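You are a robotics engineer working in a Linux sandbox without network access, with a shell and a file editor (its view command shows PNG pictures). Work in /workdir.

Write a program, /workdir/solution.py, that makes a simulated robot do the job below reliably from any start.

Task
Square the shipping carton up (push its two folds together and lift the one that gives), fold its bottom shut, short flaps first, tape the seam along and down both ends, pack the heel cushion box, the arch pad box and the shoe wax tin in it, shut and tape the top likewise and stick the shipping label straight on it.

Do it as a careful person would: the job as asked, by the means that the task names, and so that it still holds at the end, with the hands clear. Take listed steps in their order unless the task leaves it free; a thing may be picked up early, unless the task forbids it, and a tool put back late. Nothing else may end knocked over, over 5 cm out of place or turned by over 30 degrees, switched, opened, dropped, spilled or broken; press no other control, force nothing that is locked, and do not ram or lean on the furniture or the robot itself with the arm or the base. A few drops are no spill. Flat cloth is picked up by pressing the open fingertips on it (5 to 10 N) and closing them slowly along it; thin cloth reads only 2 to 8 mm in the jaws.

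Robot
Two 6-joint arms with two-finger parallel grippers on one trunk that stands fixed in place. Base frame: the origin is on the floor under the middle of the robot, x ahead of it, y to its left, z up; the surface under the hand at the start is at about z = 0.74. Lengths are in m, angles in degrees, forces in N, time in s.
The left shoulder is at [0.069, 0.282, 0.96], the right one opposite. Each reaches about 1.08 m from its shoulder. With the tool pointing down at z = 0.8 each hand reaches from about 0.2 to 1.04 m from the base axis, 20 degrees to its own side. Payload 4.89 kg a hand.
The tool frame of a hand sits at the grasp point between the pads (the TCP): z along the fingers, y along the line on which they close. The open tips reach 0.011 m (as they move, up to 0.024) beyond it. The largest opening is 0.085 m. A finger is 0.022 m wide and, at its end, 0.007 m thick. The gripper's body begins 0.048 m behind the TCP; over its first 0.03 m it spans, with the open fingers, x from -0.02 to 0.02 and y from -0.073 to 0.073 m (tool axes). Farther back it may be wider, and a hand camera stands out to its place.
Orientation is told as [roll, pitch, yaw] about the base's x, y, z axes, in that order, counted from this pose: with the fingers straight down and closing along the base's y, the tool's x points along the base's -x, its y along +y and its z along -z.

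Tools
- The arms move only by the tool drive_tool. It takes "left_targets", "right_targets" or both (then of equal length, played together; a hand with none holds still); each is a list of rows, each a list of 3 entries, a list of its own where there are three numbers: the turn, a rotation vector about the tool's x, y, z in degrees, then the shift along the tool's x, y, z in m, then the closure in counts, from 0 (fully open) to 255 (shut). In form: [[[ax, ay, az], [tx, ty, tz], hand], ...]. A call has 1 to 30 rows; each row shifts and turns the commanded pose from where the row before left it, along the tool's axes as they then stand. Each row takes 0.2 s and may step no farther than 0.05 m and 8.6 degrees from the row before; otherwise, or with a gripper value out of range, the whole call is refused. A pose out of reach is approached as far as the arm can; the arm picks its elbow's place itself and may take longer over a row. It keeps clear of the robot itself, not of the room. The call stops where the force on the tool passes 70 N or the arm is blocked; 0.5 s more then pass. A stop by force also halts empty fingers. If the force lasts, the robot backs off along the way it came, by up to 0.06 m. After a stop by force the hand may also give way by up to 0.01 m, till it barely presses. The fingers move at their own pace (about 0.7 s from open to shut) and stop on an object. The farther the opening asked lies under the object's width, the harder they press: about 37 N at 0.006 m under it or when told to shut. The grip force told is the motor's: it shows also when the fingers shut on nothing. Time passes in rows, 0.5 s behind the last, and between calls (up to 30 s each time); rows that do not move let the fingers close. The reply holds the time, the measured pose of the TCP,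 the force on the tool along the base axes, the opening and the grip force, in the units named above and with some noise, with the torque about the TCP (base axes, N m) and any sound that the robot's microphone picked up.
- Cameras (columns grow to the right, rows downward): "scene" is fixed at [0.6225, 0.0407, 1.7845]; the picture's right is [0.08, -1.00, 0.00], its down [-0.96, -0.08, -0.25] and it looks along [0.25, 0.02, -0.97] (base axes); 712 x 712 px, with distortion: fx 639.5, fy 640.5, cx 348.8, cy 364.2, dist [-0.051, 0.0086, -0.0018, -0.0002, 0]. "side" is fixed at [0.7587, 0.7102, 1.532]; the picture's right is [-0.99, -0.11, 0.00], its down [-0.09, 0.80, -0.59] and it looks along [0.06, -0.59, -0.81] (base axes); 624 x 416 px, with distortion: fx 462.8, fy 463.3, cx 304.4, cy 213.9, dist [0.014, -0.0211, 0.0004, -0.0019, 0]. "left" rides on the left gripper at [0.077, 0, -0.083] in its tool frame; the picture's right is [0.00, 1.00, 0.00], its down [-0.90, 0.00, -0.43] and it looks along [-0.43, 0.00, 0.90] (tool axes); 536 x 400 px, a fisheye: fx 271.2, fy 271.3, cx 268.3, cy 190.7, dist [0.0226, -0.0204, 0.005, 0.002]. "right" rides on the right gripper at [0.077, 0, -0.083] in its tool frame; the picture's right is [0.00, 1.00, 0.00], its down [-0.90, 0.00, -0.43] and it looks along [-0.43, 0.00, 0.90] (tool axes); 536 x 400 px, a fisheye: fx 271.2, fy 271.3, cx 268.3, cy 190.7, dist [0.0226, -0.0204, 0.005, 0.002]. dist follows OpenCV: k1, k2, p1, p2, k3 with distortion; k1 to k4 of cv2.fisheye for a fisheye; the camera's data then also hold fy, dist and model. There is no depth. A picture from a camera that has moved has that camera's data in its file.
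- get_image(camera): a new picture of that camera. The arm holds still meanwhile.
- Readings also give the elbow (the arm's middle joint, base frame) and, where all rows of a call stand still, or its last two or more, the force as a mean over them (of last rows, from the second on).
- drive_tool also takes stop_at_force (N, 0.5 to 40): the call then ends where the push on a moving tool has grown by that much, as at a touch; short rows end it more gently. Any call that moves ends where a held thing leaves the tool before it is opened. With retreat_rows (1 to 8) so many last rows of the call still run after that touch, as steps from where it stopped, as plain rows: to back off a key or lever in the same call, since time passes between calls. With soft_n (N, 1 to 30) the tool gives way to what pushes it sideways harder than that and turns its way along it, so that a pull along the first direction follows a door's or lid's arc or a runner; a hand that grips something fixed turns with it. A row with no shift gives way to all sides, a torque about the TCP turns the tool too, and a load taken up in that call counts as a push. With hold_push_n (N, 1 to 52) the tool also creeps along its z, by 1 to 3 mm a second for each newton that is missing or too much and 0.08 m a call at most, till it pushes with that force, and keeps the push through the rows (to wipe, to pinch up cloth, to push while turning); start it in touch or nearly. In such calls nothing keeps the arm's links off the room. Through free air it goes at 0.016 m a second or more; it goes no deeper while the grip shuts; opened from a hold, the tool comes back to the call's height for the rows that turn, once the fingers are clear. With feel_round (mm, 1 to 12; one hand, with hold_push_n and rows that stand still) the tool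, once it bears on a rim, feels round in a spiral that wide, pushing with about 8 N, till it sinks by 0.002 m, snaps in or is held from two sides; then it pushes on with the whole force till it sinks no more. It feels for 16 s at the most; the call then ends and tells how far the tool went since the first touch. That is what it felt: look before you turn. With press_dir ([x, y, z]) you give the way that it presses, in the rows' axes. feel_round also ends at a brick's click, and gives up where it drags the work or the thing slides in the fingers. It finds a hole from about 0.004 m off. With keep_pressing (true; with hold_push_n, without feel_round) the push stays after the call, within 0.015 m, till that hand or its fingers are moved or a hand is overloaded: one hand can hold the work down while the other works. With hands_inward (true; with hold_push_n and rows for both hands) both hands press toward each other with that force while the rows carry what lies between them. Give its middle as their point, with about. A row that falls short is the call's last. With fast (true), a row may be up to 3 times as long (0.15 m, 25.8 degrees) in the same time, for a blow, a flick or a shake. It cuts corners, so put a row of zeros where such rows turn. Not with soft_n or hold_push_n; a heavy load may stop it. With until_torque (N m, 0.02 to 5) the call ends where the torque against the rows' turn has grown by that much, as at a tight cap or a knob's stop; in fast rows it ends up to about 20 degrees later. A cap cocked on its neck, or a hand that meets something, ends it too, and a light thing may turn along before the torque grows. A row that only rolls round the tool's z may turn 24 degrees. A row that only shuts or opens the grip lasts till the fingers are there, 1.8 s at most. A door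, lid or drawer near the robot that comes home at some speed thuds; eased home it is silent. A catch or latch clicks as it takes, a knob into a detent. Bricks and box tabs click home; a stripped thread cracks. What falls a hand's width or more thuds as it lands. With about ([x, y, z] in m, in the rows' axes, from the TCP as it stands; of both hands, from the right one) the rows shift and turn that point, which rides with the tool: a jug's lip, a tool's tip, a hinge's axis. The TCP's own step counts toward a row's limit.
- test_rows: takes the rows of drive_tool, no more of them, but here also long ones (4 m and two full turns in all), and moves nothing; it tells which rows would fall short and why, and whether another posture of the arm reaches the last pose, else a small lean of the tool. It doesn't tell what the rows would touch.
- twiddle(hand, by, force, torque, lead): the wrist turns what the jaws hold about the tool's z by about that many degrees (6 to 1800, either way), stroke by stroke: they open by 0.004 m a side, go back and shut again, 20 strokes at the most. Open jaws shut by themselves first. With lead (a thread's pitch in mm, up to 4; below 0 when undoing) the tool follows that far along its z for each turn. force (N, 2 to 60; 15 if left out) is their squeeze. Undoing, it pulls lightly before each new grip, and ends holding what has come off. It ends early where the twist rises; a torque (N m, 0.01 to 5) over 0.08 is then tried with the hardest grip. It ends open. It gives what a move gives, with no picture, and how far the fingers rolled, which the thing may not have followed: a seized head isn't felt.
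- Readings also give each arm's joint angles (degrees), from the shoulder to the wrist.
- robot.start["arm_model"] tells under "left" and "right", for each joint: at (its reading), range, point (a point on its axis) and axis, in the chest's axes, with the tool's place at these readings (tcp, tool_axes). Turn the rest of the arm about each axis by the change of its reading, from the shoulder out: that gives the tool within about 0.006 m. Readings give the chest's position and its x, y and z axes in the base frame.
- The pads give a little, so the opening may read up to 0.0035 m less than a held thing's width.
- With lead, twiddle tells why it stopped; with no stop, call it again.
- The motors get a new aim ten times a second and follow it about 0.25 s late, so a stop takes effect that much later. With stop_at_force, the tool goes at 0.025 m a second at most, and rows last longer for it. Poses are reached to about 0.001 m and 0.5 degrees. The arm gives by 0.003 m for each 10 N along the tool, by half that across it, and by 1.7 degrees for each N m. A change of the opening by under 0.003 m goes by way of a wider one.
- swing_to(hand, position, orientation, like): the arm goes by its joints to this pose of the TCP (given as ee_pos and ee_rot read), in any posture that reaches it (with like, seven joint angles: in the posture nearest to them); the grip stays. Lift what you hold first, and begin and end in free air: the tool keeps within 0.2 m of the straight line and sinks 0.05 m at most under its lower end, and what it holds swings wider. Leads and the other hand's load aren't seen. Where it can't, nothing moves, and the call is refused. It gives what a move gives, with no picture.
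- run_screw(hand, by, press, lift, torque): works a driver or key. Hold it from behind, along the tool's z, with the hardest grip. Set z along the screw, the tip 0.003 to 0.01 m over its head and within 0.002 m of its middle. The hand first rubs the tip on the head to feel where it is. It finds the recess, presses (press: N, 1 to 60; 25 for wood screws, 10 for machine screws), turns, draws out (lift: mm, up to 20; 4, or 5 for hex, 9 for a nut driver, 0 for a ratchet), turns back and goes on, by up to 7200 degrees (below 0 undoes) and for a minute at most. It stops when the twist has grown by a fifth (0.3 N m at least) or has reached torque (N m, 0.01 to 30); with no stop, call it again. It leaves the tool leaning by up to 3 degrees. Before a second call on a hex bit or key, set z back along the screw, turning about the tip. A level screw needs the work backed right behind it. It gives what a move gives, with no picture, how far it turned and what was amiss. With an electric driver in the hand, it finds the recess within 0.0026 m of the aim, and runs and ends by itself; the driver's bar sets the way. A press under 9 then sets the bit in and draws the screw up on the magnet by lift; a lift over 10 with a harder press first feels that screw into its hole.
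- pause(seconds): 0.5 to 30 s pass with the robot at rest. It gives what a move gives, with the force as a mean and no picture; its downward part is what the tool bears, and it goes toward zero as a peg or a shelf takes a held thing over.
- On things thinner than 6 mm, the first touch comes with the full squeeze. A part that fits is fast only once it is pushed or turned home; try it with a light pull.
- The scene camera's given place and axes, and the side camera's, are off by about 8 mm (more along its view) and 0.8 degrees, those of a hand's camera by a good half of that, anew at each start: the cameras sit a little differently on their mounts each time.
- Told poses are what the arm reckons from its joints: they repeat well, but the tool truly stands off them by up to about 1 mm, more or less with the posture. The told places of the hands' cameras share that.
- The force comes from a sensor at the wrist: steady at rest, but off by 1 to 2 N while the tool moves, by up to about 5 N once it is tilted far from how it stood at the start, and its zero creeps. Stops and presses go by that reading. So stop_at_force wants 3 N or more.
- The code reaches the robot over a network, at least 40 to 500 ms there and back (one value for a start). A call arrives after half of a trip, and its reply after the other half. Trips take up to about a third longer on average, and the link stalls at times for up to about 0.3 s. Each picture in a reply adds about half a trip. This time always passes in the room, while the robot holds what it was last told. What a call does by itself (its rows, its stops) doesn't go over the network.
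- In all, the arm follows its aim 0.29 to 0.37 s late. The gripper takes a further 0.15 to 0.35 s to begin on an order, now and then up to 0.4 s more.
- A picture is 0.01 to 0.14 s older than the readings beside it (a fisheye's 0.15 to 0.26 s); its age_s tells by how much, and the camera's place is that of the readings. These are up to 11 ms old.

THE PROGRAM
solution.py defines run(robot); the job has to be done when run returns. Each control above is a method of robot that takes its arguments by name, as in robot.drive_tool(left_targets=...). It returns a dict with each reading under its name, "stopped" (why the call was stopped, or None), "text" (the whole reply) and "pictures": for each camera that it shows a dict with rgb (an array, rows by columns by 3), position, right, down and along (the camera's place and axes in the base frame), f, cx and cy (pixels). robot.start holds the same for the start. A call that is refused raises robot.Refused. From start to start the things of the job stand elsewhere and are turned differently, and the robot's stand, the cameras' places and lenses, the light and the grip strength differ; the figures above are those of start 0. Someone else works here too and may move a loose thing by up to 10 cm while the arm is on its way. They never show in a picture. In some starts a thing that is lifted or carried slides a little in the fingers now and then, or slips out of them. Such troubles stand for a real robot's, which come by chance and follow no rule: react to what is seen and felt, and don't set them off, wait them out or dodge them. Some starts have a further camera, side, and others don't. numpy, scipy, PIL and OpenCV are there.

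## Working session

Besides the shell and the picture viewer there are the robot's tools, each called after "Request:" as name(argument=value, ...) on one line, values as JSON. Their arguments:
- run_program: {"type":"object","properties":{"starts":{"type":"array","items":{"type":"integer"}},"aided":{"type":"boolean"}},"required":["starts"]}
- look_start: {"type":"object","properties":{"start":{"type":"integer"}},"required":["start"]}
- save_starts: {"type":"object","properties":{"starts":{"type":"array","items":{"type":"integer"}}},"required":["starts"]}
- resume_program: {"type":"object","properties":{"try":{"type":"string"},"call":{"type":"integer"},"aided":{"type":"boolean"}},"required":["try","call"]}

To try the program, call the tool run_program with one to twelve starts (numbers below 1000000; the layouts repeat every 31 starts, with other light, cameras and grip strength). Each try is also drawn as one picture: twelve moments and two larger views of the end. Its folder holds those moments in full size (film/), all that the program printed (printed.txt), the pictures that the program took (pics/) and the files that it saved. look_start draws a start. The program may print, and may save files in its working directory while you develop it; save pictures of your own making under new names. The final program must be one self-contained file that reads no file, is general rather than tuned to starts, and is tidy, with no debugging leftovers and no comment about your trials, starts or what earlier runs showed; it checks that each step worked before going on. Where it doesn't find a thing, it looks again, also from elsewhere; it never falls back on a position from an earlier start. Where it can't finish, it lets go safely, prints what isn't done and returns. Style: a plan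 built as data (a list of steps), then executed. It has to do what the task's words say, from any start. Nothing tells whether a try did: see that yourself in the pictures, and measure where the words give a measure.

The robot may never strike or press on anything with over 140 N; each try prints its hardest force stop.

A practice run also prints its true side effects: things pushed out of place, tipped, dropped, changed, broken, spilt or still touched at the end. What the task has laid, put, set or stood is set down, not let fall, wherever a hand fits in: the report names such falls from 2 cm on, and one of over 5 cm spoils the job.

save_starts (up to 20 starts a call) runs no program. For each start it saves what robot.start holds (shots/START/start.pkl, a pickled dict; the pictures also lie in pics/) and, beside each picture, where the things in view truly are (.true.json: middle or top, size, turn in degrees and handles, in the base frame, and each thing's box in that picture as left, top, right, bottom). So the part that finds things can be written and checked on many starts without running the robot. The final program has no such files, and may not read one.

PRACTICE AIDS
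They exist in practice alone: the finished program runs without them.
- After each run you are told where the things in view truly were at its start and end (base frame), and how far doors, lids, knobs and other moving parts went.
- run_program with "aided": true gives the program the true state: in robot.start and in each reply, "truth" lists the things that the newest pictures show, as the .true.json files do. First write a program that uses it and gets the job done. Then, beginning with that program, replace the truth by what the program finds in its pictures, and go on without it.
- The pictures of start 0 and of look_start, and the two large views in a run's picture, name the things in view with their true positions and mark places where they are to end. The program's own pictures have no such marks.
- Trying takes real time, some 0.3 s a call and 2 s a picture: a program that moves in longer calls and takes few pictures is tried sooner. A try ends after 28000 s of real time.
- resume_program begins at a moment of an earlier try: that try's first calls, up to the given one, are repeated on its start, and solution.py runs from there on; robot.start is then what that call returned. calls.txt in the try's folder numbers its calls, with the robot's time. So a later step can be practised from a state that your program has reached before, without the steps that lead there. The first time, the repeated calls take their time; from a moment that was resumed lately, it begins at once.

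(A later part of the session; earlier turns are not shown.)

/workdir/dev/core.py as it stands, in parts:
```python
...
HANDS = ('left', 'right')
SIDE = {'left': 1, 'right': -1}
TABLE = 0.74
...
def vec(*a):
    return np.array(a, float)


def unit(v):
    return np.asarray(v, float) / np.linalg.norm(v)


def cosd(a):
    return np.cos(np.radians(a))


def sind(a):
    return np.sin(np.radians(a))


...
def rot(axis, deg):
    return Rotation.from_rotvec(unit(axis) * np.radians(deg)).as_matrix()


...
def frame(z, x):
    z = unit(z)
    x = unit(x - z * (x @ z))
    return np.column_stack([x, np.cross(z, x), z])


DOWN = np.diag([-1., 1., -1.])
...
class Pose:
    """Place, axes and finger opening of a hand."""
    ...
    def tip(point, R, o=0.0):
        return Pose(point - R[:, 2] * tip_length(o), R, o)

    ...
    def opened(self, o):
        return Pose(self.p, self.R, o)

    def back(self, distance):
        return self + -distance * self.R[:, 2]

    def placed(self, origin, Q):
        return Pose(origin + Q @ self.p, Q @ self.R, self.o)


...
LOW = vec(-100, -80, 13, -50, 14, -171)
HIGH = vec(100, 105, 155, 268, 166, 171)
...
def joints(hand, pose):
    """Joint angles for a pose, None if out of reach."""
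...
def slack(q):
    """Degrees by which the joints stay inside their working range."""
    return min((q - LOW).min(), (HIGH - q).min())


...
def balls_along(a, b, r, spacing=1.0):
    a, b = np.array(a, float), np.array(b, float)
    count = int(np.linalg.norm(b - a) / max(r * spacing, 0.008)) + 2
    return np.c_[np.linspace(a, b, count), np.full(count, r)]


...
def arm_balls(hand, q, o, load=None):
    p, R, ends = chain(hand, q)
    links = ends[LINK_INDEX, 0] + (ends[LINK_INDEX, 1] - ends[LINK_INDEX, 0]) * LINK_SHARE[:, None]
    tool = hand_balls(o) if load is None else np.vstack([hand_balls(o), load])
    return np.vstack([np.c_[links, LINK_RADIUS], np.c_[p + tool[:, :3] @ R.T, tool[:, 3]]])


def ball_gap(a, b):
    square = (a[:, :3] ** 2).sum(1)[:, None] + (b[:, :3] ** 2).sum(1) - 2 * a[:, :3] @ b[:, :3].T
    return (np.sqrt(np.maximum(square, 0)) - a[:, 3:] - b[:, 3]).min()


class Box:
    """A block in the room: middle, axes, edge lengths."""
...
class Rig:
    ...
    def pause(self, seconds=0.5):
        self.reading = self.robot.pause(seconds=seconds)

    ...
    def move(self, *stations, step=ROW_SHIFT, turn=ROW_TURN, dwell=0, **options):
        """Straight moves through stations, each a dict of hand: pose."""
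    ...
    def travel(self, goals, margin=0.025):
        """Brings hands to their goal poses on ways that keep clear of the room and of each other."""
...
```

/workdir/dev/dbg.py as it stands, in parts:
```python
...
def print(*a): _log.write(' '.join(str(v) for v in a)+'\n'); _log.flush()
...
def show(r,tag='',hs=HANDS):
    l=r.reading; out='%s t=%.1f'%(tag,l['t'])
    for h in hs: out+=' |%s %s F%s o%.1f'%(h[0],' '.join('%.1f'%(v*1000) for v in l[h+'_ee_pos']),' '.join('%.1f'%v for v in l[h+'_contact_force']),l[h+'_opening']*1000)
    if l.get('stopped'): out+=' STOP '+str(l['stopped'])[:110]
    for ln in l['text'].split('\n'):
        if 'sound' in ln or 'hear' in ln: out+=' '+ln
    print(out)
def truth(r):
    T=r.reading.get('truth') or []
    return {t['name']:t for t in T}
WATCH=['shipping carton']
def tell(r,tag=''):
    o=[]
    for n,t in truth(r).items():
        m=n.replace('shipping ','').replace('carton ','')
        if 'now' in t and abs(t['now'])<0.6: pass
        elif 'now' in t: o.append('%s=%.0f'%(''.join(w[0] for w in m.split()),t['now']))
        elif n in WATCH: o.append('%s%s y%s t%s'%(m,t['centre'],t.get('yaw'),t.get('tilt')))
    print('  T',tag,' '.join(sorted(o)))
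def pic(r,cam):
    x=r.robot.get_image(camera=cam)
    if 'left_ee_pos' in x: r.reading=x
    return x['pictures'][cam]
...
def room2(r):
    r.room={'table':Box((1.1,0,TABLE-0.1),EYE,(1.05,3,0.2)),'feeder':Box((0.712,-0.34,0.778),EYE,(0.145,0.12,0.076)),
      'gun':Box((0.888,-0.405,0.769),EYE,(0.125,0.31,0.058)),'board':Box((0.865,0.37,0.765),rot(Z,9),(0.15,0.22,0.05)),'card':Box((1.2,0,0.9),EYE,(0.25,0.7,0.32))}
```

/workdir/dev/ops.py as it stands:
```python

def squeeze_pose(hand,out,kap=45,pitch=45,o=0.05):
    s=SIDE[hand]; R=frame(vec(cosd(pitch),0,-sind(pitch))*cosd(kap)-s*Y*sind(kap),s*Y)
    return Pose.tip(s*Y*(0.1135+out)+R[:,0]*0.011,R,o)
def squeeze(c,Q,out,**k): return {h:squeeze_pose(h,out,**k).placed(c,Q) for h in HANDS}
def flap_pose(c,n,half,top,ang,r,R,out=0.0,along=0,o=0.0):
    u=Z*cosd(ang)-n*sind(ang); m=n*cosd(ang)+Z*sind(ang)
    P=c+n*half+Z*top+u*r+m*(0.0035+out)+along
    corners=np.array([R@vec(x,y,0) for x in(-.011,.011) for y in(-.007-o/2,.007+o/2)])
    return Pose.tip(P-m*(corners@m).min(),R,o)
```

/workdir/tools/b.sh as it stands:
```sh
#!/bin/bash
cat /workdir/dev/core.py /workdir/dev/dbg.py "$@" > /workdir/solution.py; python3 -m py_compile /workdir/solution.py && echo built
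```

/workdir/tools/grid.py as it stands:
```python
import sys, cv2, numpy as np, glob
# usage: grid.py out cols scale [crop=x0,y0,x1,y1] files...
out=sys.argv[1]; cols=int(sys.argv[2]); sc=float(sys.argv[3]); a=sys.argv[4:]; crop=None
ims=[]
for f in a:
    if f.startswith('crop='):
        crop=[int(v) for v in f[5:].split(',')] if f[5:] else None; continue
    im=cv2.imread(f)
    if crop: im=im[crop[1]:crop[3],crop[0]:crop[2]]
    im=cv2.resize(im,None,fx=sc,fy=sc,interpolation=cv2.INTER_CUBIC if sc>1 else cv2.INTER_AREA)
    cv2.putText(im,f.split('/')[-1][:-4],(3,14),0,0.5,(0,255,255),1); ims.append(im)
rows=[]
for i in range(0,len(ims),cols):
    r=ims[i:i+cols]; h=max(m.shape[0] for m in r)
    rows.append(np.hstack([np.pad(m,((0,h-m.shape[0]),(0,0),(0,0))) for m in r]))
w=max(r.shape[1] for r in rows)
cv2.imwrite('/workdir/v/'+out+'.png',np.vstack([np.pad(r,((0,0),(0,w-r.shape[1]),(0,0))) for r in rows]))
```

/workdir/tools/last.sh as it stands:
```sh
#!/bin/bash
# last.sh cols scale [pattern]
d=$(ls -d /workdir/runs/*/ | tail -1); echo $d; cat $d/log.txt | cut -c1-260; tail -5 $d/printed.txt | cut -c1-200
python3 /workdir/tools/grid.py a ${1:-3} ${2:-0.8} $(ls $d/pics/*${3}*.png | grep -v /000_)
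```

View /workdir/v/a.png

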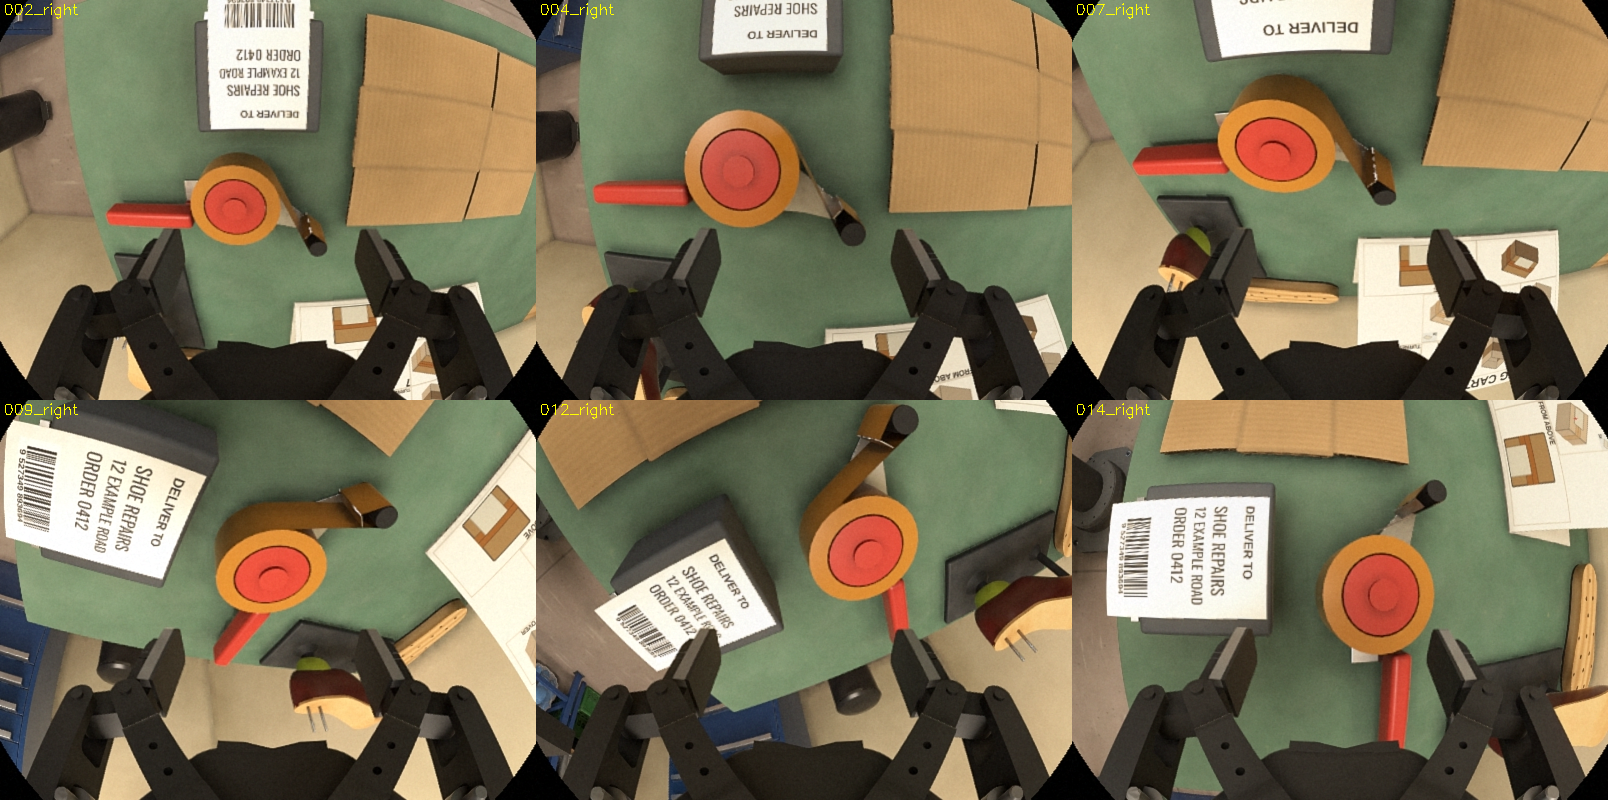

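View /workdir/v/gun.png

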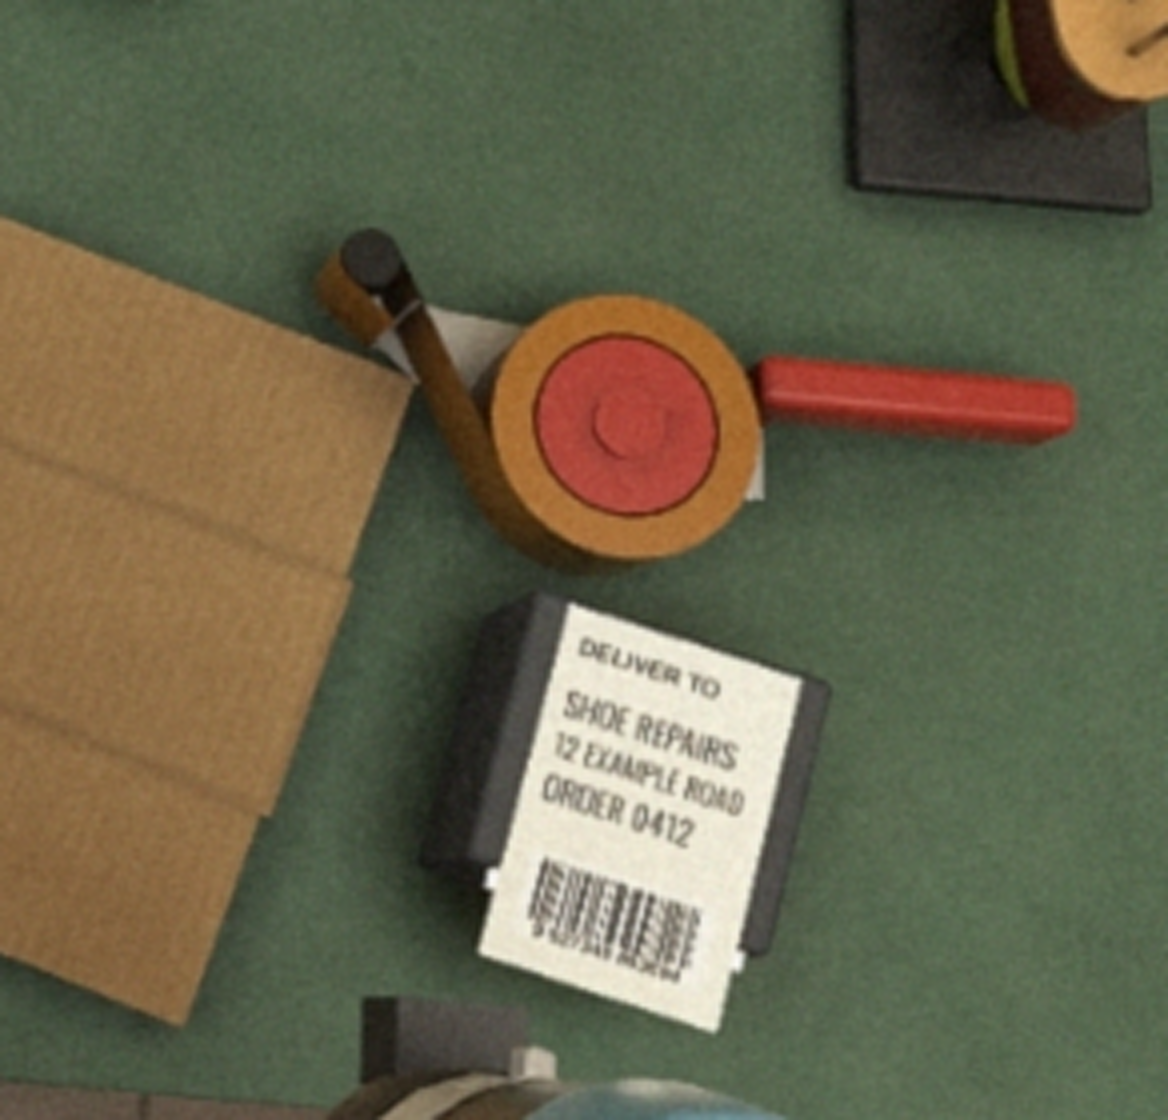

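```bash
cd /workdir; cat >> dev/ops.py <<'E'

ROLLER=0.011
def gun_grasp(beta=10,u=-0.185,o=0.0,flip=1):
    """hand pose in the gun frame (u,w,k)"""
    return Pose(vec(u,0.035,0.0),frame(vec(sind(beta),0,-cosd(beta)),-X*flip),o)
GUN_BALLS=np.vstack([balls_along((0,0,-0.016),(0,0,0.016),0.011),balls_along((-0.16,0.035,0),(-0.28,0.035,0),0.016),balls_along((-0.025,0.02,-0.012),(-0.06,0.04,-0.012),0.016),balls_along((-0.025,0.02,0.012),(-0.06,0.04,0.012),0.016)]+
   [np.array([[-0.101+0.04*cosd(a),0.058+0.04*sind(a),k,0.014] for a in range(0,360,30) for k in(-0.017,0.017)]+[[-0.101,0.058,0,0.033]])])
def gun_load(g): return np.c_[(GUN_BALLS[:,:3]-g.p)@g.R,GUN_BALLS[:,3]]
def gun_axes(t,gam):
    u=-(cosd(gam)*t+sind(gam)*Z); k=np.cross(Z,t); return np.column_stack([u,np.cross(k,u),k])
def gun_at(g,top,t,s,z,gam,side=0): return g.placed(top+t*s+Z*z+np.cross(Z,t)*side,gun_axes(t,gam))
def lean_pose(P,lean,x,o):
    """tip at P, wrist leaning by the horizontal vector lean (degrees), camera toward x"""
    a=np.linalg.norm(lean); z=-Z*cosd(a)-(unit(lean)*sind(a) if a else 0); R=frame(z,x)
    low=min((R@vec(i,j,0))[2] for i in(-.011,.011) for j in(-.007-o/2,.007+o/2))
    return Pose.tip(P-Z*low,R,o)
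E
cat > /tmp/t.py <<'E'
exec(open('/workdir/dev/core.py').read()); exec(open('/workdir/dev/ops.py').read())
path1=[(-0.15,-0.06,105),(-0.125,-0.06,105),(-0.125,0.011,100),(0,0.011,95)]
path2=[(0,0.011,95),(0.06,0.011,60),(0.125,0.011,30),(0.125,-0.06,30),(0.125,-0.06,70),(0.16,-0.06,70)]
for flip in(1,-1):
 for c in(vec(0.76,0.03,0),vec(0.78,-0.05,0),vec(0.76,0.12,0)):
  for psi in(0,20,35,50,70,90):
    t=rot(Z,psi)@Y; k=np.cross(Z,t); out=[]
    for top in(0.935,0.848):
        T=c+Z*top; g=gun_grasp(10,flip=flip); L=gun_load(g)
        h1=lean_pose(T+t*0.06,t*20,t,0.06); h2=lean_pose(T-k*0.065-t*0.03,-k*10,-k,0.0)
        if slack(joints('left',h2))<0: h2=lean_pose(T-k*0.068-t*0.03,-k*10,-t,0.0)
        res=[]
        for path,h in((path1,h1),(path2,h2)):
            ql=joints('left',h); BL=arm_balls('left',ql,h.o); sl=[];gp=[];lo=[];Q=[]
            for s,z,gam in path:
                P=gun_at(g,T,t,s,z,gam); q=joints('right',P); B=arm_balls('right',q,0.02,L); sl.append(slack(q)); gp.append(ball_gap(B,BL)); lo.append((B[:38,2]-B[:38,3]).min()); Q.append(q)
            Q=np.array(Q); res.append('L%4.0f R%4.0f(j%d) gap%4.0f lo%.2f'%(slack(ql),min(sl),np.minimum(Q-LOW,HIGH-Q).min(0).argmin()+1,min(gp)*1000,min(lo)))
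        out.append(' ; '.join(res))
    print(flip,c[:2],psi,' | '.join(out))
E
python3 /tmp/t.py
```

```text
1 [0.76 0.03] 0 L  56 R   1(j6) gap  43 lo0.90 ; L -13 R -13(j3) gap -76 lo0.86 | L  56 R   1(j6) gap  43 lo0.84 ; L -13 R -13(j3) gap -60 lo0.78
1 [0.76 0.03] 20 L  59 R  -4(j6) gap  43 lo0.90 ; L -13 R  -4(j6) gap -92 lo0.86 | L  59 R  -4(j6) gap  43 lo0.84 ; L   5 R  -4(j6) gap -28 lo0.77
1 [0.76 0.03] 35 L  63 R  -8(j6) gap  43 lo0.90 ; L   1 R  -8(j6) gap -39 lo0.86 | L  63 R  -8(j6) gap  43 lo0.84 ; L  17 R  -8(j6) gap  18 lo0.77
1 [0.76 0.03] 50 L  65 R  -7(j6) gap  43 lo0.90 ; L  18 R  -5(j6) gap  12 lo0.86 | L  61 R  -7(j6) gap  43 lo0.84 ; L  28 R  -5(j6) gap  18 lo0.77
1 [0.76 0.03] 70 L  65 R   2(j6) gap  43 lo0.90 ; L  34 R   6(j6) gap  18 lo0.86 | L  61 R   2(j6) gap  43 lo0.85 ; L  41 R   6(j6) gap  18 lo0.77
1 [0.76 0.03] 90 L  68 R -13(j3) gap  43 lo0.90 ; L  46 R  -3(j5) gap  18 lo0.86 | L  65 R -13(j3) gap  43 lo0.90 ; L  53 R  -3(j5) gap  18 lo0.77
1 [ 0.78 -0.05] 0 L  46 R  -1(j6) gap  43 lo0.90 ; L -13 R  -1(j6) gap -56 lo0.86 | L  52 R  -1(j6) gap  43 lo0.84 ; L -13 R  -2(j3) gap -43 lo0.77
1 [ 0.78 -0.05] 20 L  57 R  -6(j6) gap  43 lo0.90 ; L -13 R  -6(j6) gap -60 lo0.86 | L  60 R  -6(j6) gap  43 lo0.84 ; L -13 R  -6(j6) gap -54 lo0.77
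1 [ 0.78 -0.05] 35 L  63 R  -8(j6) gap  43 lo0.90 ; L -13 R  -8(j6) gap -49 lo0.86 | L  63 R  -8(j6) gap  43 lo0.84 ; L -13 R  -8(j6) gap -23 lo0.77
1 [ 0.78 -0.05] 50 L  65 R  -8(j6) gap  43 lo0.90 ; L -13 R  -3(j6) gap  -9 lo0.86 | L  64 R  -8(j6) gap  43 lo0.84 ; L  -6 R  -3(j6) gap  -9 lo0.77
1 [ 0.78 -0.05] 70 L  64 R   2(j5) gap  43 lo0.90 ; L  12 R   7(j5) gap  18 lo0.86 | L  63 R   2(j5) gap  43 lo0.86 ; L  23 R   7(j5) gap  18 lo0.77
1 [ 0.78 -0.05] 90 L  59 R -13(j3) gap  43 lo0.90 ; L  31 R  -4(j5) gap  18 lo0.87 | L  61 R -13(j3) gap  43 lo0.90 ; L  39 R  -4(j5) gap  18 lo0.78
1 [0.76 0.12] 0 L  56 R   3(j6) gap  43 lo0.90 ; L   4 R -13(j3) gap -49 lo0.86 | L  56 R   3(j6) gap  43 lo0.84 ; L   4 R -13(j3) gap -36 lo0.79
1 [0.76 0.12] 20 L  58 R  -3(j6) gap  43 lo0.90 ; L  12 R  -3(j6) gap -40 lo0.86 | L  58 R  -3(j6) gap  43 lo0.84 ; L  21 R -13(j3) gap -32 lo0.77
1 [0.76 0.12] 35 L  61 R  -6(j6) gap  43 lo0.90 ; L  21 R  -6(j6) gap -12 lo0.86 | L  58 R  -6(j6) gap  43 lo0.84 ; L  31 R  -6(j6) gap   4 lo0.77
1 [0.76 0.12] 50 L  59 R  -8(j6) gap  43 lo0.90 ; L  30 R  -7(j6) gap  18 lo0.86 | L  54 R  -8(j6) gap  43 lo0.84 ; L  39 R  -7(j6) gap  18 lo0.77
1 [0.76 0.12] 70 L  57 R -13(j3) gap  43 lo0.90 ; L  42 R   1(j6) gap  18 lo0.86 | L  53 R -13(j3) gap  43 lo0.84 ; L  49 R   1(j6) gap  18 lo0.77
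1 [0.76 0.12] 90 L  60 R -13(j3) gap  43 lo0.90 ; L  53 R   1(j5) gap  18 lo0.86 | L  56 R -13(j3) gap  43 lo0.88 ; L  59 R   1(j5) gap  18 lo0.77
-1 [0.76 0.03] 0 L  56 R  43(j4) gap  43 lo0.90 ; L -13 R -13(j3) gap -76 lo0.86 | L  56 R  33(j4) gap  43 lo0.84 ; L -13 R -13(j3) gap -60 lo0.78
-1 [0.76 0.03] 20 L  59 R  50(j4) gap  43 lo0.90 ; L -13 R  37(j2) gap -92 lo0.86 | L  59 R  41(j4) gap  43 lo0.84 ; L   5 R  29(j2) gap -28 lo0.77
-1 [0.76 0.03] 35 L  63 R  37(j5) gap  43 lo0.90 ; L   1 R  48(j4) gap -39 lo0.86 | L  63 R  37(j5) gap  43 lo0.84 ; L  17 R  40(j2) gap  18 lo0.77
-1 [0.76 0.03] 50 L  65 R  23(j5) gap  43 lo0.90 ; L  18 R  35(j5) gap  18 lo0.86 | L  61 R  23(j5) gap  43 lo0.84 ; L  28 R  29(j4) gap  18 lo0.77
-1 [0.76 0.03] 70 L  65 R   6(j5) gap  43 lo0.90 ; L  34 R  13(j5) gap  18 lo0.86 | L  61 R   6(j5) gap  43 lo0.85 ; L  41 R  13(j5) gap  18 lo0.77
-1 [0.76 0.03] 90 L  68 R -13(j3) gap  43 lo0.90 ; L  46 R  -3(j5) gap  18 lo0.86 | L  65 R -13(j3) gap  43 lo0.90 ; L  53 R  -3(j5) gap  18 lo0.77
-1 [ 0.78 -0.05] 0 L  46 R  42(j4) gap  43 lo0.90 ; L -13 R   7(j3) gap -56 lo0.86 | L  52 R  32(j4) gap  43 lo0.84 ; L -13 R  -2(j3) gap -42 lo0.77
-1 [ 0.78 -0.05] 20 L  57 R  47(j5) gap  43 lo0.90 ; L -13 R  43(j5) gap -60 lo0.86 | L  60 R  42(j4) gap  43 lo0.84 ; L -13 R  36(j2) gap -54 lo0.77
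-1 [ 0.78 -0.05] 35 L  63 R  31(j5) gap  43 lo0.90 ; L -13 R  41(j4) gap -49 lo0.86 | L  63 R  31(j5) gap  43 lo0.84 ; L -13 R  34(j4) gap -23 lo0.77
-1 [ 0.78 -0.05] 50 L  65 R  17(j5) gap  43 lo0.90 ; L -13 R  28(j5) gap  -9 lo0.86 | L  64 R  17(j5) gap  43 lo0.84 ; L  -6 R  23(j4) gap  -6 lo0.77
-1 [ 0.78 -0.05] 70 L  64 R   2(j5) gap  43 lo0.90 ; L  12 R   7(j5) gap  18 lo0.86 | L  63 R   2(j5) gap  43 lo0.86 ; L  23 R   7(j5) gap  18 lo0.77
-1 [ 0.78 -0.05] 90 L  59 R -13(j3) gap  43 lo0.90 ; L  31 R  -4(j5) gap  18 lo0.87 | L  61 R -13(j3) gap  43 lo0.90 ; L  39 R  -4(j5) gap  18 lo0.78
-1 [0.76 0.12] 0 L  56 R  43(j5) gap  43 lo0.90 ; L   4 R -13(j3) gap -49 lo0.86 | L  56 R  38(j4) gap  43 lo0.84 ; L   4 R -13(j3) gap -17 lo0.79
-1 [0.76 0.12] 20 L  58 R  53(j4) gap  43 lo0.90 ; L  12 R   2(j3) gap -40 lo0.86 | L  58 R  44(j4) gap  43 lo0.84 ; L  21 R -13(j3) gap -32 lo0.77
-1 [0.76 0.12] 35 L  61 R  45(j5) gap  43 lo0.90 ; L  21 R  40(j2) gap -12 lo0.86 | L  58 R  45(j5) gap  43 lo0.84 ; L  31 R  32(j2) gap   4 lo0.77
-1 [0.76 0.12] 50 L  59 R  29(j5) gap  43 lo0.90 ; L  30 R  43(j5) gap  18 lo0.86 | L  54 R  29(j5) gap  43 lo0.84 ; L  39 R  39(j4) gap  18 lo0.77
-1 [0.76 0.12] 70 L  57 R -13(j3) gap  43 lo0.90 ; L  42 R  20(j5) gap  18 lo0.86 | L  53 R -13(j3) gap  43 lo0.84 ; L  49 R  20(j5) gap  18 lo0.77
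-1 [0.76 0.12] 90 L  60 R -13(j3) gap  43 lo0.90 ; L  53 R   1(j5) gap  18 lo0.86 | L  56 R -13(j3) gap  43 lo0.88 ; L  59 R   1(j5) gap  18 lo0.77
```

```bash
cd /workdir; python3 - <<'E'
import json,glob
for s in range(31):
    seen={}
    for f in glob.glob('shots/%d/pics/*.true.json'%s):
        d=json.load(open(f)); d=d if isinstance(d,list) else d.get('things',d)
        for t in d: seen[t['name']]=t
    g=seen.get('tape gun')
    if s in(0,2): print(g, list(seen))
    f=seen.get('label feeder'); c=seen.get('shipping carton'); b=seen.get('order board')
    print(s,'gun',g and (g['centre'],g['yaw']),'feeder',f and (f['centre'][:2],f['yaw']),'carton',c and (c['centre'][:2],c['yaw']),'board',b and (b['centre'][:2],b['yaw']))
E
```

```text
None ['shipping carton', 'heel cushion box', 'shipping carton inside', 'arch pad box', 'shoe wax tin', 'shipping label', 'shipping carton back bottom flap', 'shipping carton right bottom flap', 'label feeder', 'shipping carton back wall', 'shipping carton back top flap', 'shipping carton front bottom flap', 'shipping carton left bottom flap', 'order board', 'red tape gun']
0 gun None feeder ([0.731, -0.304], -104.0) carton ([0.845, 0.09], -107.0) board ([0.818, 0.382], 136.0)
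1 gun None feeder ([0.723, -0.29], -90.0) carton ([0.788, 0.12], -90.0) board ([0.783, 0.457], 29.0)
None ['shipping carton', 'heel cushion box', 'shipping carton inside', 'arch pad box', 'shoe wax tin', 'shipping label', 'shipping carton back bottom flap', 'shipping carton right bottom flap', 'shipping carton back wall', 'shipping carton right wall', 'label feeder', 'shipping carton back top flap', 'shipping carton right top flap', 'shipping carton front bottom flap', 'shipping carton left bottom flap', 'shipping carton left wall']
2 gun None feeder ([0.723, -0.34], -90.0) carton ([0.788, 0.07], -90.0) board None
3 gun None feeder ([0.723, -0.39], -90.0) carton ([0.788, 0.02], -90.0) board None
4 gun None feeder ([0.723, -0.39], -90.0) carton ([0.788, 0.02], -90.0) board ([0.813, 0.285], -81.0)
5 gun None feeder ([0.723, -0.24], -90.0) carton ([0.788, 0.17], -90.0) board ([0.811, 0.43], -136.0)
6 gun None feeder ([0.723, -0.39], -90.0) carton ([0.788, 0.02], -90.0) board ([0.823, 0.271], -63.0)
7 gun None feeder ([0.74, -0.32], -99.0) carton ([0.787, 0.09], -81.0) board ([0.848, 0.419], 70.0)
8 gun None feeder ([0.708, -0.333], -65.0) carton ([0.812, 0.119], -74.0) board ([0.894, 0.371], 108.0)
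9 gun None feeder ([0.717, -0.378], -110.0) carton ([0.754, -0.005], -96.0) board ([0.799, 0.29], -134.0)
10 gun None feeder ([0.738, -0.428], -95.0) carton ([0.754, 0.045], -87.0) board ([0.825, 0.313], -167.0)
11 gun None feeder ([0.798, -0.285], -88.0) carton ([0.807, 0.081], -85.0) board None
12 gun None feeder ([0.74, -0.386], -89.0) carton ([0.749, 0.076], -73.0) board ([0.772, 0.345], -59.0)
13 gun None feeder ([0.701, -0.379], -71.0) carton ([0.83, 0.001], -89.0) board ([0.831, 0.279], 122.0)
14 gun None feeder ([0.773, -0.24], -90.0) carton ([0.838, 0.17], -90.0) board None
15 gun None feeder ([0.723, -0.24], -90.0) carton ([0.788, 0.17], -90.0) board ([0.803, 0.475], 92.0)
16 gun None feeder ([0.692, -0.39], -74.0) carton ([0.753, -0.009], -63.0) board ([0.882, 0.303], -36.0)
17 gun None feeder ([0.74, -0.355], -87.0) carton ([0.794, 0.037], -91.0) board ([0.777, 0.347], -154.0)
18 gun None feeder ([0.726, -0.15], -79.0) carton ([0.815, 0.251], -78.0) board None
19 gun None feeder ([0.702, -0.27], -63.0) carton ([0.828, 0.108], -74.0) board ([0.722, 0.349], 178.0)
20 gun None feeder ([0.74, -0.263], -94.0) carton ([0.817, 0.128], -93.0) board ([0.784, 0.351], 80.0)
21 gun None feeder ([0.727, -0.345], -102.0) carton ([0.825, 0.017], -99.0) board ([0.907, 0.293], 46.0)
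22 gun None feeder ([0.702, -0.258], -112.0) carton None board ([0.77, 0.499], 63.0)
23 gun None feeder ([0.736, -0.259], -87.0) carton ([0.757, 0.178], -97.0) board ([0.771, 0.484], -76.0)
24 gun None feeder ([0.726, -0.122], -55.0) carton ([0.834, 0.259], -103.0) board None
25 gun None feeder ([0.723, -0.34], -90.0) carton ([0.788, 0.07], -90.0) board None
26 gun None feeder ([0.703, -0.29], -110.0) carton ([0.813, 0.072], -67.0) board ([0.735, 0.392], -109.0)
27 gun None feeder ([0.738, -0.319], -77.0) carton ([0.837, 0.052], -87.0) board ([0.873, 0.317], 4.0)
28 gun None feeder ([0.69, -0.141], -100.0) carton None board ([0.735, 0.491], -154.0)
29 gun None feeder ([0.702, -0.35], -124.0) carton None board ([0.8, 0.342], 59.0)
30 gun None feeder ([0.686, -0.381], -85.0) carton ([0.832, -0.003], -86.0) board ([0.89, 0.273], 147.0)
```

```bash
cd /workdir; python3 - <<'E'
import json,glob,pickle
out={}
for s in range(31):
    seen={}
    for f in glob.glob('shots/%d/pics/*.true.json'%s):
        d=json.load(open(f)); d=d if isinstance(d,list) else d.get('things',d)
        for t in d: seen[t['name']]=t
    out[s]=seen
    g=seen.get('red tape gun')
    if s in(0,): print(g)
    print(s,g and (g['centre'][:2],g['yaw']),end='; ')
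pickle.dump(out,open('/workdir/tools/truth.pkl','wb'))
E
```

```text
{'name': 'red tape gun', 'centre': [0.883, -0.338, 0.769], 'size': [0.307, 0.125, 0.058], 'yaw': 90.0, 'tilt': 0, 'foot_top_z': [0.74, 0.798], 'handles': [[0.9, -0.432, 0.769]], 'box': [-5, 242, 80, 302]}
0 ([0.883, -0.338], 90.0); 1 None; 2 None; 3 None; 4 None; 5 None; 6 None; 7 ([0.898, -0.332], 87.0); 8 None; 9 ([0.885, -0.444], 87.0); 10 None; 11 None; 12 None; 13 None; 14 ([0.938, -0.305], 90.0); 15 None; 16 None; 17 None; 18 None; 19 ([0.88, -0.346], 87.0); 20 None; 21 None; 22 None; 23 None; 24 None; 25 None; 26 None; 27 ([0.948, -0.397], 89.0); 28 None; 29 None; 30 None; 
```

```bash
cd /workdir; tail -4 runs/013_start2/calls.txt; cat >> dev/ops.py <<'E'
def flap_axes(n,tilt=22,lean=15): return rot(Y,-lean)@frame(-Z*cosd(tilt)-n*sind(tilt),n)
def rest(r):
    return {h:Pose(vec(0.55,0.33*SIDE[h],1.1),DOWN,r.aim[h].o) for h in HANDS}
E
cat > dev/e5.py <<'E'
@guarded
def run(r):
    room2(r); WATCH.append('red tape gun')
    for h in HANDS: r.aim[h].o=0
    c=vec(0.74,0.025,0.881); Q=rot(Z,-2)
    r.room['carton']=Box(c,Q,(0.19,0.23,0.282))
    r.move({h:r.aim[h]+vec(0,0.03*SIDE[h],0.02) for h in HANDS})
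    S=lambda c,Q,out: squeeze(c,Q,out,kap=35,pitch=60)
    r.travel(S(c,Q,0.025)); r.move(S(c,Q,-0.005),step=0.01); del r.room['carton']
    c1=vec(0.76,0.07,0.881)
    r.move(*[S(c+(c1-c)*f+Z*0.012,rot(Z,-2+52*f),-0.005) for f in np.linspace(0,1,9)])
    c=c1; Q=rot(Z,50); r.move(S(c,Q,-0.005),step=0.005); r.move(S(c,Q,0.025),step=0.01); show(r,'yawed'); tell(r)
    r.room['carton']=Box(c,Q,(0.19,0.23,0.282))
    c=vec(0.76,0.07,TABLE); t=Q@Y; k=np.cross(Z,t)
    N={'left':t,'right':-t}
    FP=lambda ang,out=0: {h:flap_pose(c,N[h],0.11,0.188,ang,0.06,flap_axes(N[h],lean=5),out) for h in HANDS}
    r.travel(FP(0,out=0.025)); del r.room['carton']
    r.move(*[FP(a) for a in np.linspace(30,125,8)]); show(r,'short'); tell(r); r.pause(4)
    r.move(*[FP(a) for a in np.linspace(110,10,6)]); tell(r,'rel')
    r.room['carton']=Box(c+Z*0.141,Q,(0.19,0.23,0.282))
    N={'left':-k,'right':k}
    FP=lambda ang,out=0: {h:flap_pose(c,N[h],0.09,0.192,ang,0.06,flap_axes(N[h],lean=5),out) for h in HANDS}
    r.move({h:r.aim[h]+vec(0,0,0.05) for h in HANDS})
    r.travel(FP(0,out=0.025)); del r.room['carton']
    r.move(FP(0),step=0.01)
    for a0,a1 in((5,15),(20,30),(40,60),(70,90)):
        r.move(*[FP(a) for a in np.linspace(a0,a1,3)],dwell=2); show(r,a1); tell(r)
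    pic(r,'side'); r.pause(4)
    r.move(*[FP(a) for a in np.linspace(80,10,6)]); tell(r,'rel'); pic(r,'side')
    r.room['carton']=Box(c+Z*0.141,Q,(0.19,0.23,0.282))
    r.move({h:r.aim[h]+vec(0,0,0.05) for h in HANDS})
    T=c+Z*0.1955
    g=gun_grasp(10,flip=-1); G=g.placed(vec(0.9395,-0.2625,0.769),np.column_stack([Y,-X,Z]))
    H=lambda z,o: lean_pose(T+t*0.06+Z*z,t*20,t,o)
    r.travel({'left':H(0.1,0.085),'right':G.opened(0.06).back(0.08)}); del r.room['carton']
    r.move({'left':H(0.05,0.085)},{'left':H(0.003,0.055)},step=0.012); show(r,'hold'); tell(r)
    r.move({'left':H(-0.003,0.055)},step=0.012); show(r,'hold'); tell(r); pic(r,'side'); pic(r,'right')
    del r.room['gun']
    r.move({'right':G.opened(0.06)},step=0.02); r.move({'right':G},dwell=4); show(r,'grip'); pic(r,'right'); tell(r)
    r.move({'right':G+Z*0.02},{'right':G+vec(-0.02,0,0.12)},step=0.02); show(r,'lift'); pic(r,'right'); tell(r); print(r.reading['right_ft_torque'])
    r.load['right']=gun_load(g); r.room['carton']=Box(c+Z*0.098,Q,(0.19,0.23,0.196))
    r.travel({'right':gun_at(g,T,t,-0.15,-0.055,105)}); show(r,'ready'); pic(r,'right'); tell(r); pic(r,'side'); pic(r,'left'); print(r.reading['right_ft_torque'])
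E
tools/b.sh dev/ops.py dev/e5.py
cat > /tmp/s.json <<'E'
{"left_ee_pos":[0.734,0.152,1.0102],"left_ee_rot":[-22,-15,-90],"left_opening":0,"right_ee_pos":[0.734,-0.091,1.011],"right_ee_rot":[22,-15,90],"right_opening":0}
E
python3 - <<'E'
exec(open('/workdir/dev/core.py').read()); exec(open('/workdir/dev/ops.py').read())
import json
d={}
for h in HANDS:
    P=flap_pose(vec(0.74,0.03,0.74),SIDE[h]*Y,0.11,0.188,10,0.06,flap_axes(SIDE[h]*Y))
    d.update({h+'_ee_pos':P.p.tolist(),h+'_ee_rot':Rotation.from_matrix(P.R@DOWN).as_euler('xyz',degrees=True).tolist(),h+'_opening':0})
json.dump(d,open('/tmp/s.json','w'))
E
python3 tools/dry.py /tmp/s.json | grep -v "^  T"
```

```text
70 168.4 s pause
71 168.6 s get_image
72 171.1 s drive_tool
73 171.3 s get_image
built
   !! call 3 run line 441 {'l-carton': -0.0049, 'r-carton': -0.0049}
yawed t=10.0 |l 634.7 168.4 890.0 F0.0 0.0 0.0 o50.0 |r 878.6 -36.3 890.0 F0.0 0.0 0.0 o50.0
FAIL a pose is out of reach for the right hand
 t=10.0 |l 634.7 168.4 890.0 F0.0 0.0 0.0 o50.0 |r 878.6 -36.3 890.0 F0.0 0.0 0.0 o50.0
[]
calls 6 sim 10 cpu 0.3
```

```bash
cd /workdir; cat > /tmp/t.py <<'E'
exec(open('/workdir/dev/core.py').read()); exec(open('/workdir/dev/ops.py').read())
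for c in (vec(0.76,0.07,TABLE),vec(0.73,0.05,TABLE)):
  Q=rot(Z,50); t=Q@Y; k=np.cross(Z,t)
  for h,n,half in(('right',-t,0.11),('left',-k,0.09)):
    for tilt,lean in((22,5),(22,15),(15,15),(10,20),(0,20),(0,30)):
        print(c[:2],h,tilt,lean,[joints(h,flap_pose(c,n,half,0.19,a,0.06,flap_axes(n,tilt,lean),o)).round().astype(int).tolist() for a,o in((0,0.025),(125,0))])
E
python3 /tmp/t.py
```

```text
[0.76 0.07] right 22 5 [[13, 70, 0, 61, 74, -129], [18, 66, 19, 77, 73, -124]]
[0.76 0.07] right 22 15 [[13, 70, 0, 71, 76, -129], [18, 55, 42, 99, 76, -123]]
[0.76 0.07] right 15 15 [[15, 64, 12, 82, 82, -126], [20, 53, 47, 106, 82, -121]]
[0.76 0.07] right 10 20 [[16, 53, 35, 102, 87, -124], [22, 49, 56, 119, 89, -119]]
[0.76 0.07] right 0 20 [[19, 50, 43, 113, 96, -122], [25, 48, 60, 127, 98, -116]]
[0.76 0.07] right 0 30 [[20, 46, 57, 131, 100, -122], [26, 46, 69, 143, 103, -117]]
[0.76 0.07] left 22 5 [[3, 54, 29, 74, 73, -129], [8, 47, 55, 95, 72, -123]]
[0.76 0.07] left 22 15 [[3, 44, 49, 94, 73, -129], [9, 41, 68, 112, 74, -123]]
[0.76 0.07] left 15 15 [[5, 42, 54, 102, 79, -126], [11, 39, 71, 118, 80, -120]]
[0.76 0.07] left 10 20 [[6, 38, 63, 115, 84, -124], [13, 37, 78, 130, 86, -118]]
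[0.76 0.07] left 0 20 [[9, 36, 68, 124, 93, -121], [16, 37, 81, 137, 95, -115]]
[0.76 0.07] left 0 30 [[10, 33, 78, 141, 95, -121], [17, 36, 89, 153, 98, -115]]
[0.73 0.05] right 22 5 [[12, 69, 0, 60, 74, -130], [17, 56, 39, 87, 73, -125]]
[0.73 0.05] right 22 15 [[12, 56, 26, 84, 76, -129], [18, 48, 54, 105, 76, -124]]
[0.73 0.05] right 15 15 [[14, 52, 35, 93, 82, -127], [20, 46, 58, 111, 82, -121]]
[0.73 0.05] right 10 20 [[16, 46, 48, 108, 87, -125], [22, 43, 66, 123, 89, -119]]
[0.73 0.05] right 0 20 [[19, 44, 55, 118, 96, -123], [25, 43, 70, 131, 98, -117]]
[0.73 0.05] right 0 30 [[20, 40, 66, 135, 100, -123], [26, 41, 78, 147, 103, -117]]
[0.73 0.05] left 22 5 [[4, 48, 40, 80, 73, -128], [10, 43, 62, 99, 72, -122]]
[0.73 0.05] left 22 15 [[5, 40, 56, 98, 73, -127], [11, 38, 73, 115, 74, -121]]
[0.73 0.05] left 15 15 [[7, 38, 60, 105, 79, -124], [13, 37, 76, 120, 80, -118]]
[0.73 0.05] left 10 20 [[8, 34, 69, 118, 84, -122], [15, 35, 82, 132, 86, -116]]
[0.73 0.05] left 0 20 [[11, 33, 73, 126, 94, -119], [19, 35, 84, 138, 96, -113]]
[0.73 0.05] left 0 30 [[12, 31, 83, 143, 96, -119], [20, 34, 92, 154, 100, -113]]
```

```bash
cd /workdir; sed -i 's/flap_axes(N\[h\],lean=5)/flap_axes(N[h],15,15)/; s/0.76,0.07/0.74,0.06/g' dev/e5.py; tools/b.sh dev/ops.py dev/e5.py; python3 tools/dry.py /tmp/s.json | grep -v "^  T"
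```

```text
built
   !! call 3 run line 441 {'l-carton': -0.0049, 'r-carton': -0.0049}
yawed t=10.0 |l 614.7 158.4 890.0 F0.0 0.0 0.0 o50.0 |r 858.6 -46.3 890.0 F0.0 0.0 0.0 o50.0
short t=15.2 |l 689.0 97.9 926.0 F0.0 0.0 0.0 o0.0 |r 780.2 21.1 926.3 F0.0 0.0 0.0 o0.0
   !! call 10 run line 455 {'l-carton': -0.0057, 'r-carton': -0.0077}
15 t=29.8 |l 794.5 132.2 1016.8 F0.0 0.0 0.0 o0.0 |r 674.6 -11.0 1014.3 F0.0 0.0 0.0 o0.0
30 t=31.6 |l 783.7 119.4 1013.7 F0.0 0.0 0.0 o0.0 |r 685.7 2.2 1010.5 F0.0 0.0 0.0 o0.0
60 t=33.4 |l 765.3 97.4 993.2 F0.0 0.0 0.0 o0.0 |r 703.9 23.9 988.2 F0.0 0.0 0.0 o0.0
90 t=35.2 |l 757.2 87.7 961.1 F0.0 0.0 0.0 o0.0 |r 710.9 32.3 962.6 F0.0 0.0 0.0 o0.0
   !! call 18 run line 463 {'l-carton': -0.0036, 'r-carton': -0.0019}
hold t=50.6 |l 689.0 102.8 960.5 F0.0 0.0 0.0 o55.0 |r 904.5 -461.4 847.8 F0.0 0.0 0.0 o60.0
hold t=51.6 |l 689.0 102.8 954.5 F0.0 0.0 0.0 o55.0 |r 904.5 -461.4 847.8 F0.0 0.0 0.0 o60.0
   !! call 22 run line 471 {'r-table': 0.0098}
   !! call 23 run line 471 {'r-table': 0.0043}
grip t=55.0 |l 689.0 102.8 954.5 F0.0 0.0 0.0 o55.0 |r 904.5 -447.5 769.0 F0.0 0.0 0.0 o0.0
lift t=57.2 |l 689.0 102.8 954.5 F0.0 0.0 0.0 o55.0 |r 884.5 -447.5 889.0 F0.0 0.0 0.0 o0.0
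[0, 0, 0]
ready t=63.4 |l 689.0 102.8 954.5 F0.0 0.0 0.0 o55.0 |r 917.5 -88.9 1050.1 F0.0 0.0 0.0 o0.0
[0, 0, 0]
calls 25 sim 63 cpu 1.0
```

Request:
resume_program(try="013_start2", call=73, aided=true)

```text
start 2: the program ran to its end; ended at 206 s after 16 calls; force stops 1, the hardest at 70 N; side effects: order carton back bottom is still touched; order carton front bottom is still touched; picture: runs/014_start2/film.png
truly, at the start (base frame, m): shipping carton middle [0.788, 0.07, 0.742], turned -90.0 degrees; heel cushion box middle [0.853, 0.449, 0.767], turned -171.0 degrees; shipping carton inside top [0.743, 0.07, 0.833], turned -90.0 degrees; arch pad box middle [0.865, 0.37, 0.764], turned -171.0 degrees; shoe wax tin middle [0.877, 0.292, 0.761], turned -171.0 degrees; shipping label middle [0.709, -0.34, 0.815], turned -90.0 degrees; shipping carton back bottom flap middle [0.692, -0.11, 0.752], turned to 0.0 degrees (shut 90.0, open 0.0); shipping carton right bottom flap middle [0.696, -0.13, 0.745], turned to -0.0 degrees (shut 90.0, open 0.0); shipping carton back wall middle [0.788, -0.11, 0.752], turned to 178.0 degrees (shut 90.0, open 0.0); shipping carton right wall middle [0.788, -0.13, 0.745], turned to 2.0 degrees (shut 90.0, open 0.0); label feeder middle [0.723, -0.34, 0.777], turned -90.0 degrees; shipping carton back top flap middle [0.884, -0.11, 0.752], turned to 0.0 degrees (shut 90.0, open 0.0); shipping carton right top flap middle [0.88, -0.13, 0.745], turned to -0.0 degrees (shut 90.0, open 0.0); shipping carton front bottom flap middle [0.692, 0.07, 0.742], turned to 0.0 degrees (shut 90.0, open 0.0); shipping carton left bottom flap middle [0.696, 0.09, 0.749], turned to 0.0 degrees (shut 90.0, open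 0.0); shipping carton left wall middle [0.788, 0.09, 0.749], turned to 2.0 degrees (shut 90.0, open 0.0)
truly, at the end (base frame, m): shipping carton middle [0.687, -0.007, 0.881], turned -38.0 degrees; heel cushion box middle [0.853, 0.449, 0.767], turned -171.0 degrees; shipping carton inside top [0.743, 0.065, 0.926], turned -38.0 degrees; arch pad box middle [0.865, 0.37, 0.764], turned -171.0 degrees; shoe wax tin middle [0.877, 0.292, 0.761], turned -171.0 degrees; shipping label middle [0.709, -0.34, 0.815], turned -90.0 degrees; shipping carton back bottom flap middle [0.797, 0.133, 0.977], turned to 7.1 degrees (shut 90.0, open 0.0); shipping carton front bottom flap middle [0.69, -0.003, 0.977], turned to 7.1 degrees (shut 90.0, open 0.0); shipping carton back wall middle [0.8, 0.137, 0.881], turned to 90.1 degrees (shut 90.0, open 0.0); shipping carton left bottom flap middle [0.69, 0.107, 0.942], turned to 72.0 degrees (shut 90.0, open 0.0); shipping carton right bottom flap middle [0.797, 0.022, 0.942], turned to 71.9 degrees (shut 90.0, open 0.0); shipping carton left wall middle [0.655, 0.134, 0.881], turned to 89.9 degrees (shut 90.0, open 0.0); shipping carton right wall middle [0.831, -0.004, 0.881], turned to 89.9 degrees (shut 90.0, open 0.0); shipping carton front top flap middle [0.686, -0.008, 0.785], turned to -0.8 degrees (shut 90.0, open 0.0); shipping carton back top flap middle [0.8, 0.136, 0.785], turned to 0.9 degrees (shut 90.0, open 0.0); shipping carton left top flap middle [0.655, 0.134, 0.789], turned to -0.0 degrees (shut 90.0, open 0.0)
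truly, parts that move: shipping carton back bottom flap turns from 90 (shut) to 0 (open) degrees: 0 at the start, 0 to 7.2 on the way, 7.1 at the end; shipping carton right bottom flap turns from 90 (shut) to 0 (open) degrees: -0 at the start, -0 to 120.1 on the way, 71.9 at the end; shipping carton back wall turns from 90 (shut) to 0 (open) degrees: 178 at the start, 88.4 to 178 on the way, 90.1 at the end; shipping carton right wall turns from 90 (shut) to 0 (open) degrees: 2 at the start, 2 to 91.6 on the way, 89.9 at the end; shipping carton back top flap turns from 90 (shut) to 0 (open) degrees: 0 at the start, -0.2 to 0.9 on the way, 0.9 at the end; shipping carton right top flap turns from 90 (shut) to 0 (open) degrees: -0 at the start, -0 to -0 on the way, -0 at the end; shipping carton front bottom flap turns from 90 (shut) to 0 (open) degrees: 0 at the start, 0 to 7.3 on the way, 7.1 at the end; shipping carton left bottom flap turns from 90 (shut) to 0 (open) degrees: 0 at the start, 0 to 119.9 on the way, 72 at the end
```

```bash
cd /workdir; stat -c %y solution.py; tools/last.sh 3 0.85
```

```text
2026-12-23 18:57:24.235065314 +0000
/workdir/runs/014_start2/
yawed t=182.0 |l 615.0 158.1 889.8 F1.8 -2.1 1.7 o50.0 |r 859.0 -46.4 889.6 F-1.2 0.1 -0.9 o49.7
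  T  bw=91 carton[0.681, -0.011, 0.881] y-39.0 t90 ftf=1 lbf=68 lw=89 rbf=65 rw=89
short t=187.5 |l 689.5 97.4 927.6 F0.2 -1.9 5.4 o0.0 |r 780.4 21.2 927.8 F-1.3 0.2 3.8 o0.0
  T  bw=91 carton[0.681, -0.011, 0.881] y-39.0 t90 ftf=1 lbf=120 lw=89 rbf=120 rw=89
  T rel bw=91 carton[0.681, -0.011, 0.881] y-39.0 t90 ftf=1 lbf=72 lw=89 rbf=72 rw=89
15 t=203.3 |l 799.3 140.2 1016.7 F15.0 17.3 0.9 o0.0 |r 671.9 -16.5 1013.5 F-14.1 -18.3 -1.2 o0.0
  T  bbf=7 btf=1 bw=90 carton[0.684, -0.009, 0.881] y-39.0 t89 fbf=7 lbf=72 lw=90 rbf=72 rw=90
FAIL a move was stopped: stopped in row 5 (right hand): the force on the tool passed its limit at 70 N (the readings are from after the stop); the commanded pose is now the measured one
 t=205.7 |l 799.2 143.9 1015.7 F4.0 3.1 2.1 o0.0 |r 674.7 -13.9 1014.2 F-4.0 -3.6 -1.4 o0.0 STOP stopped in row 5 (right hand): the force on the tool passed its limit at 70 N (the readings are from after the
[]
  T  bbf=7 btf=1 bw=90 carton[0.686, -0.008, 0.882] y-38.0 t90 fbf=7 ftf=-1 lbf=72 lw=90 rbf=72 rw=90
```

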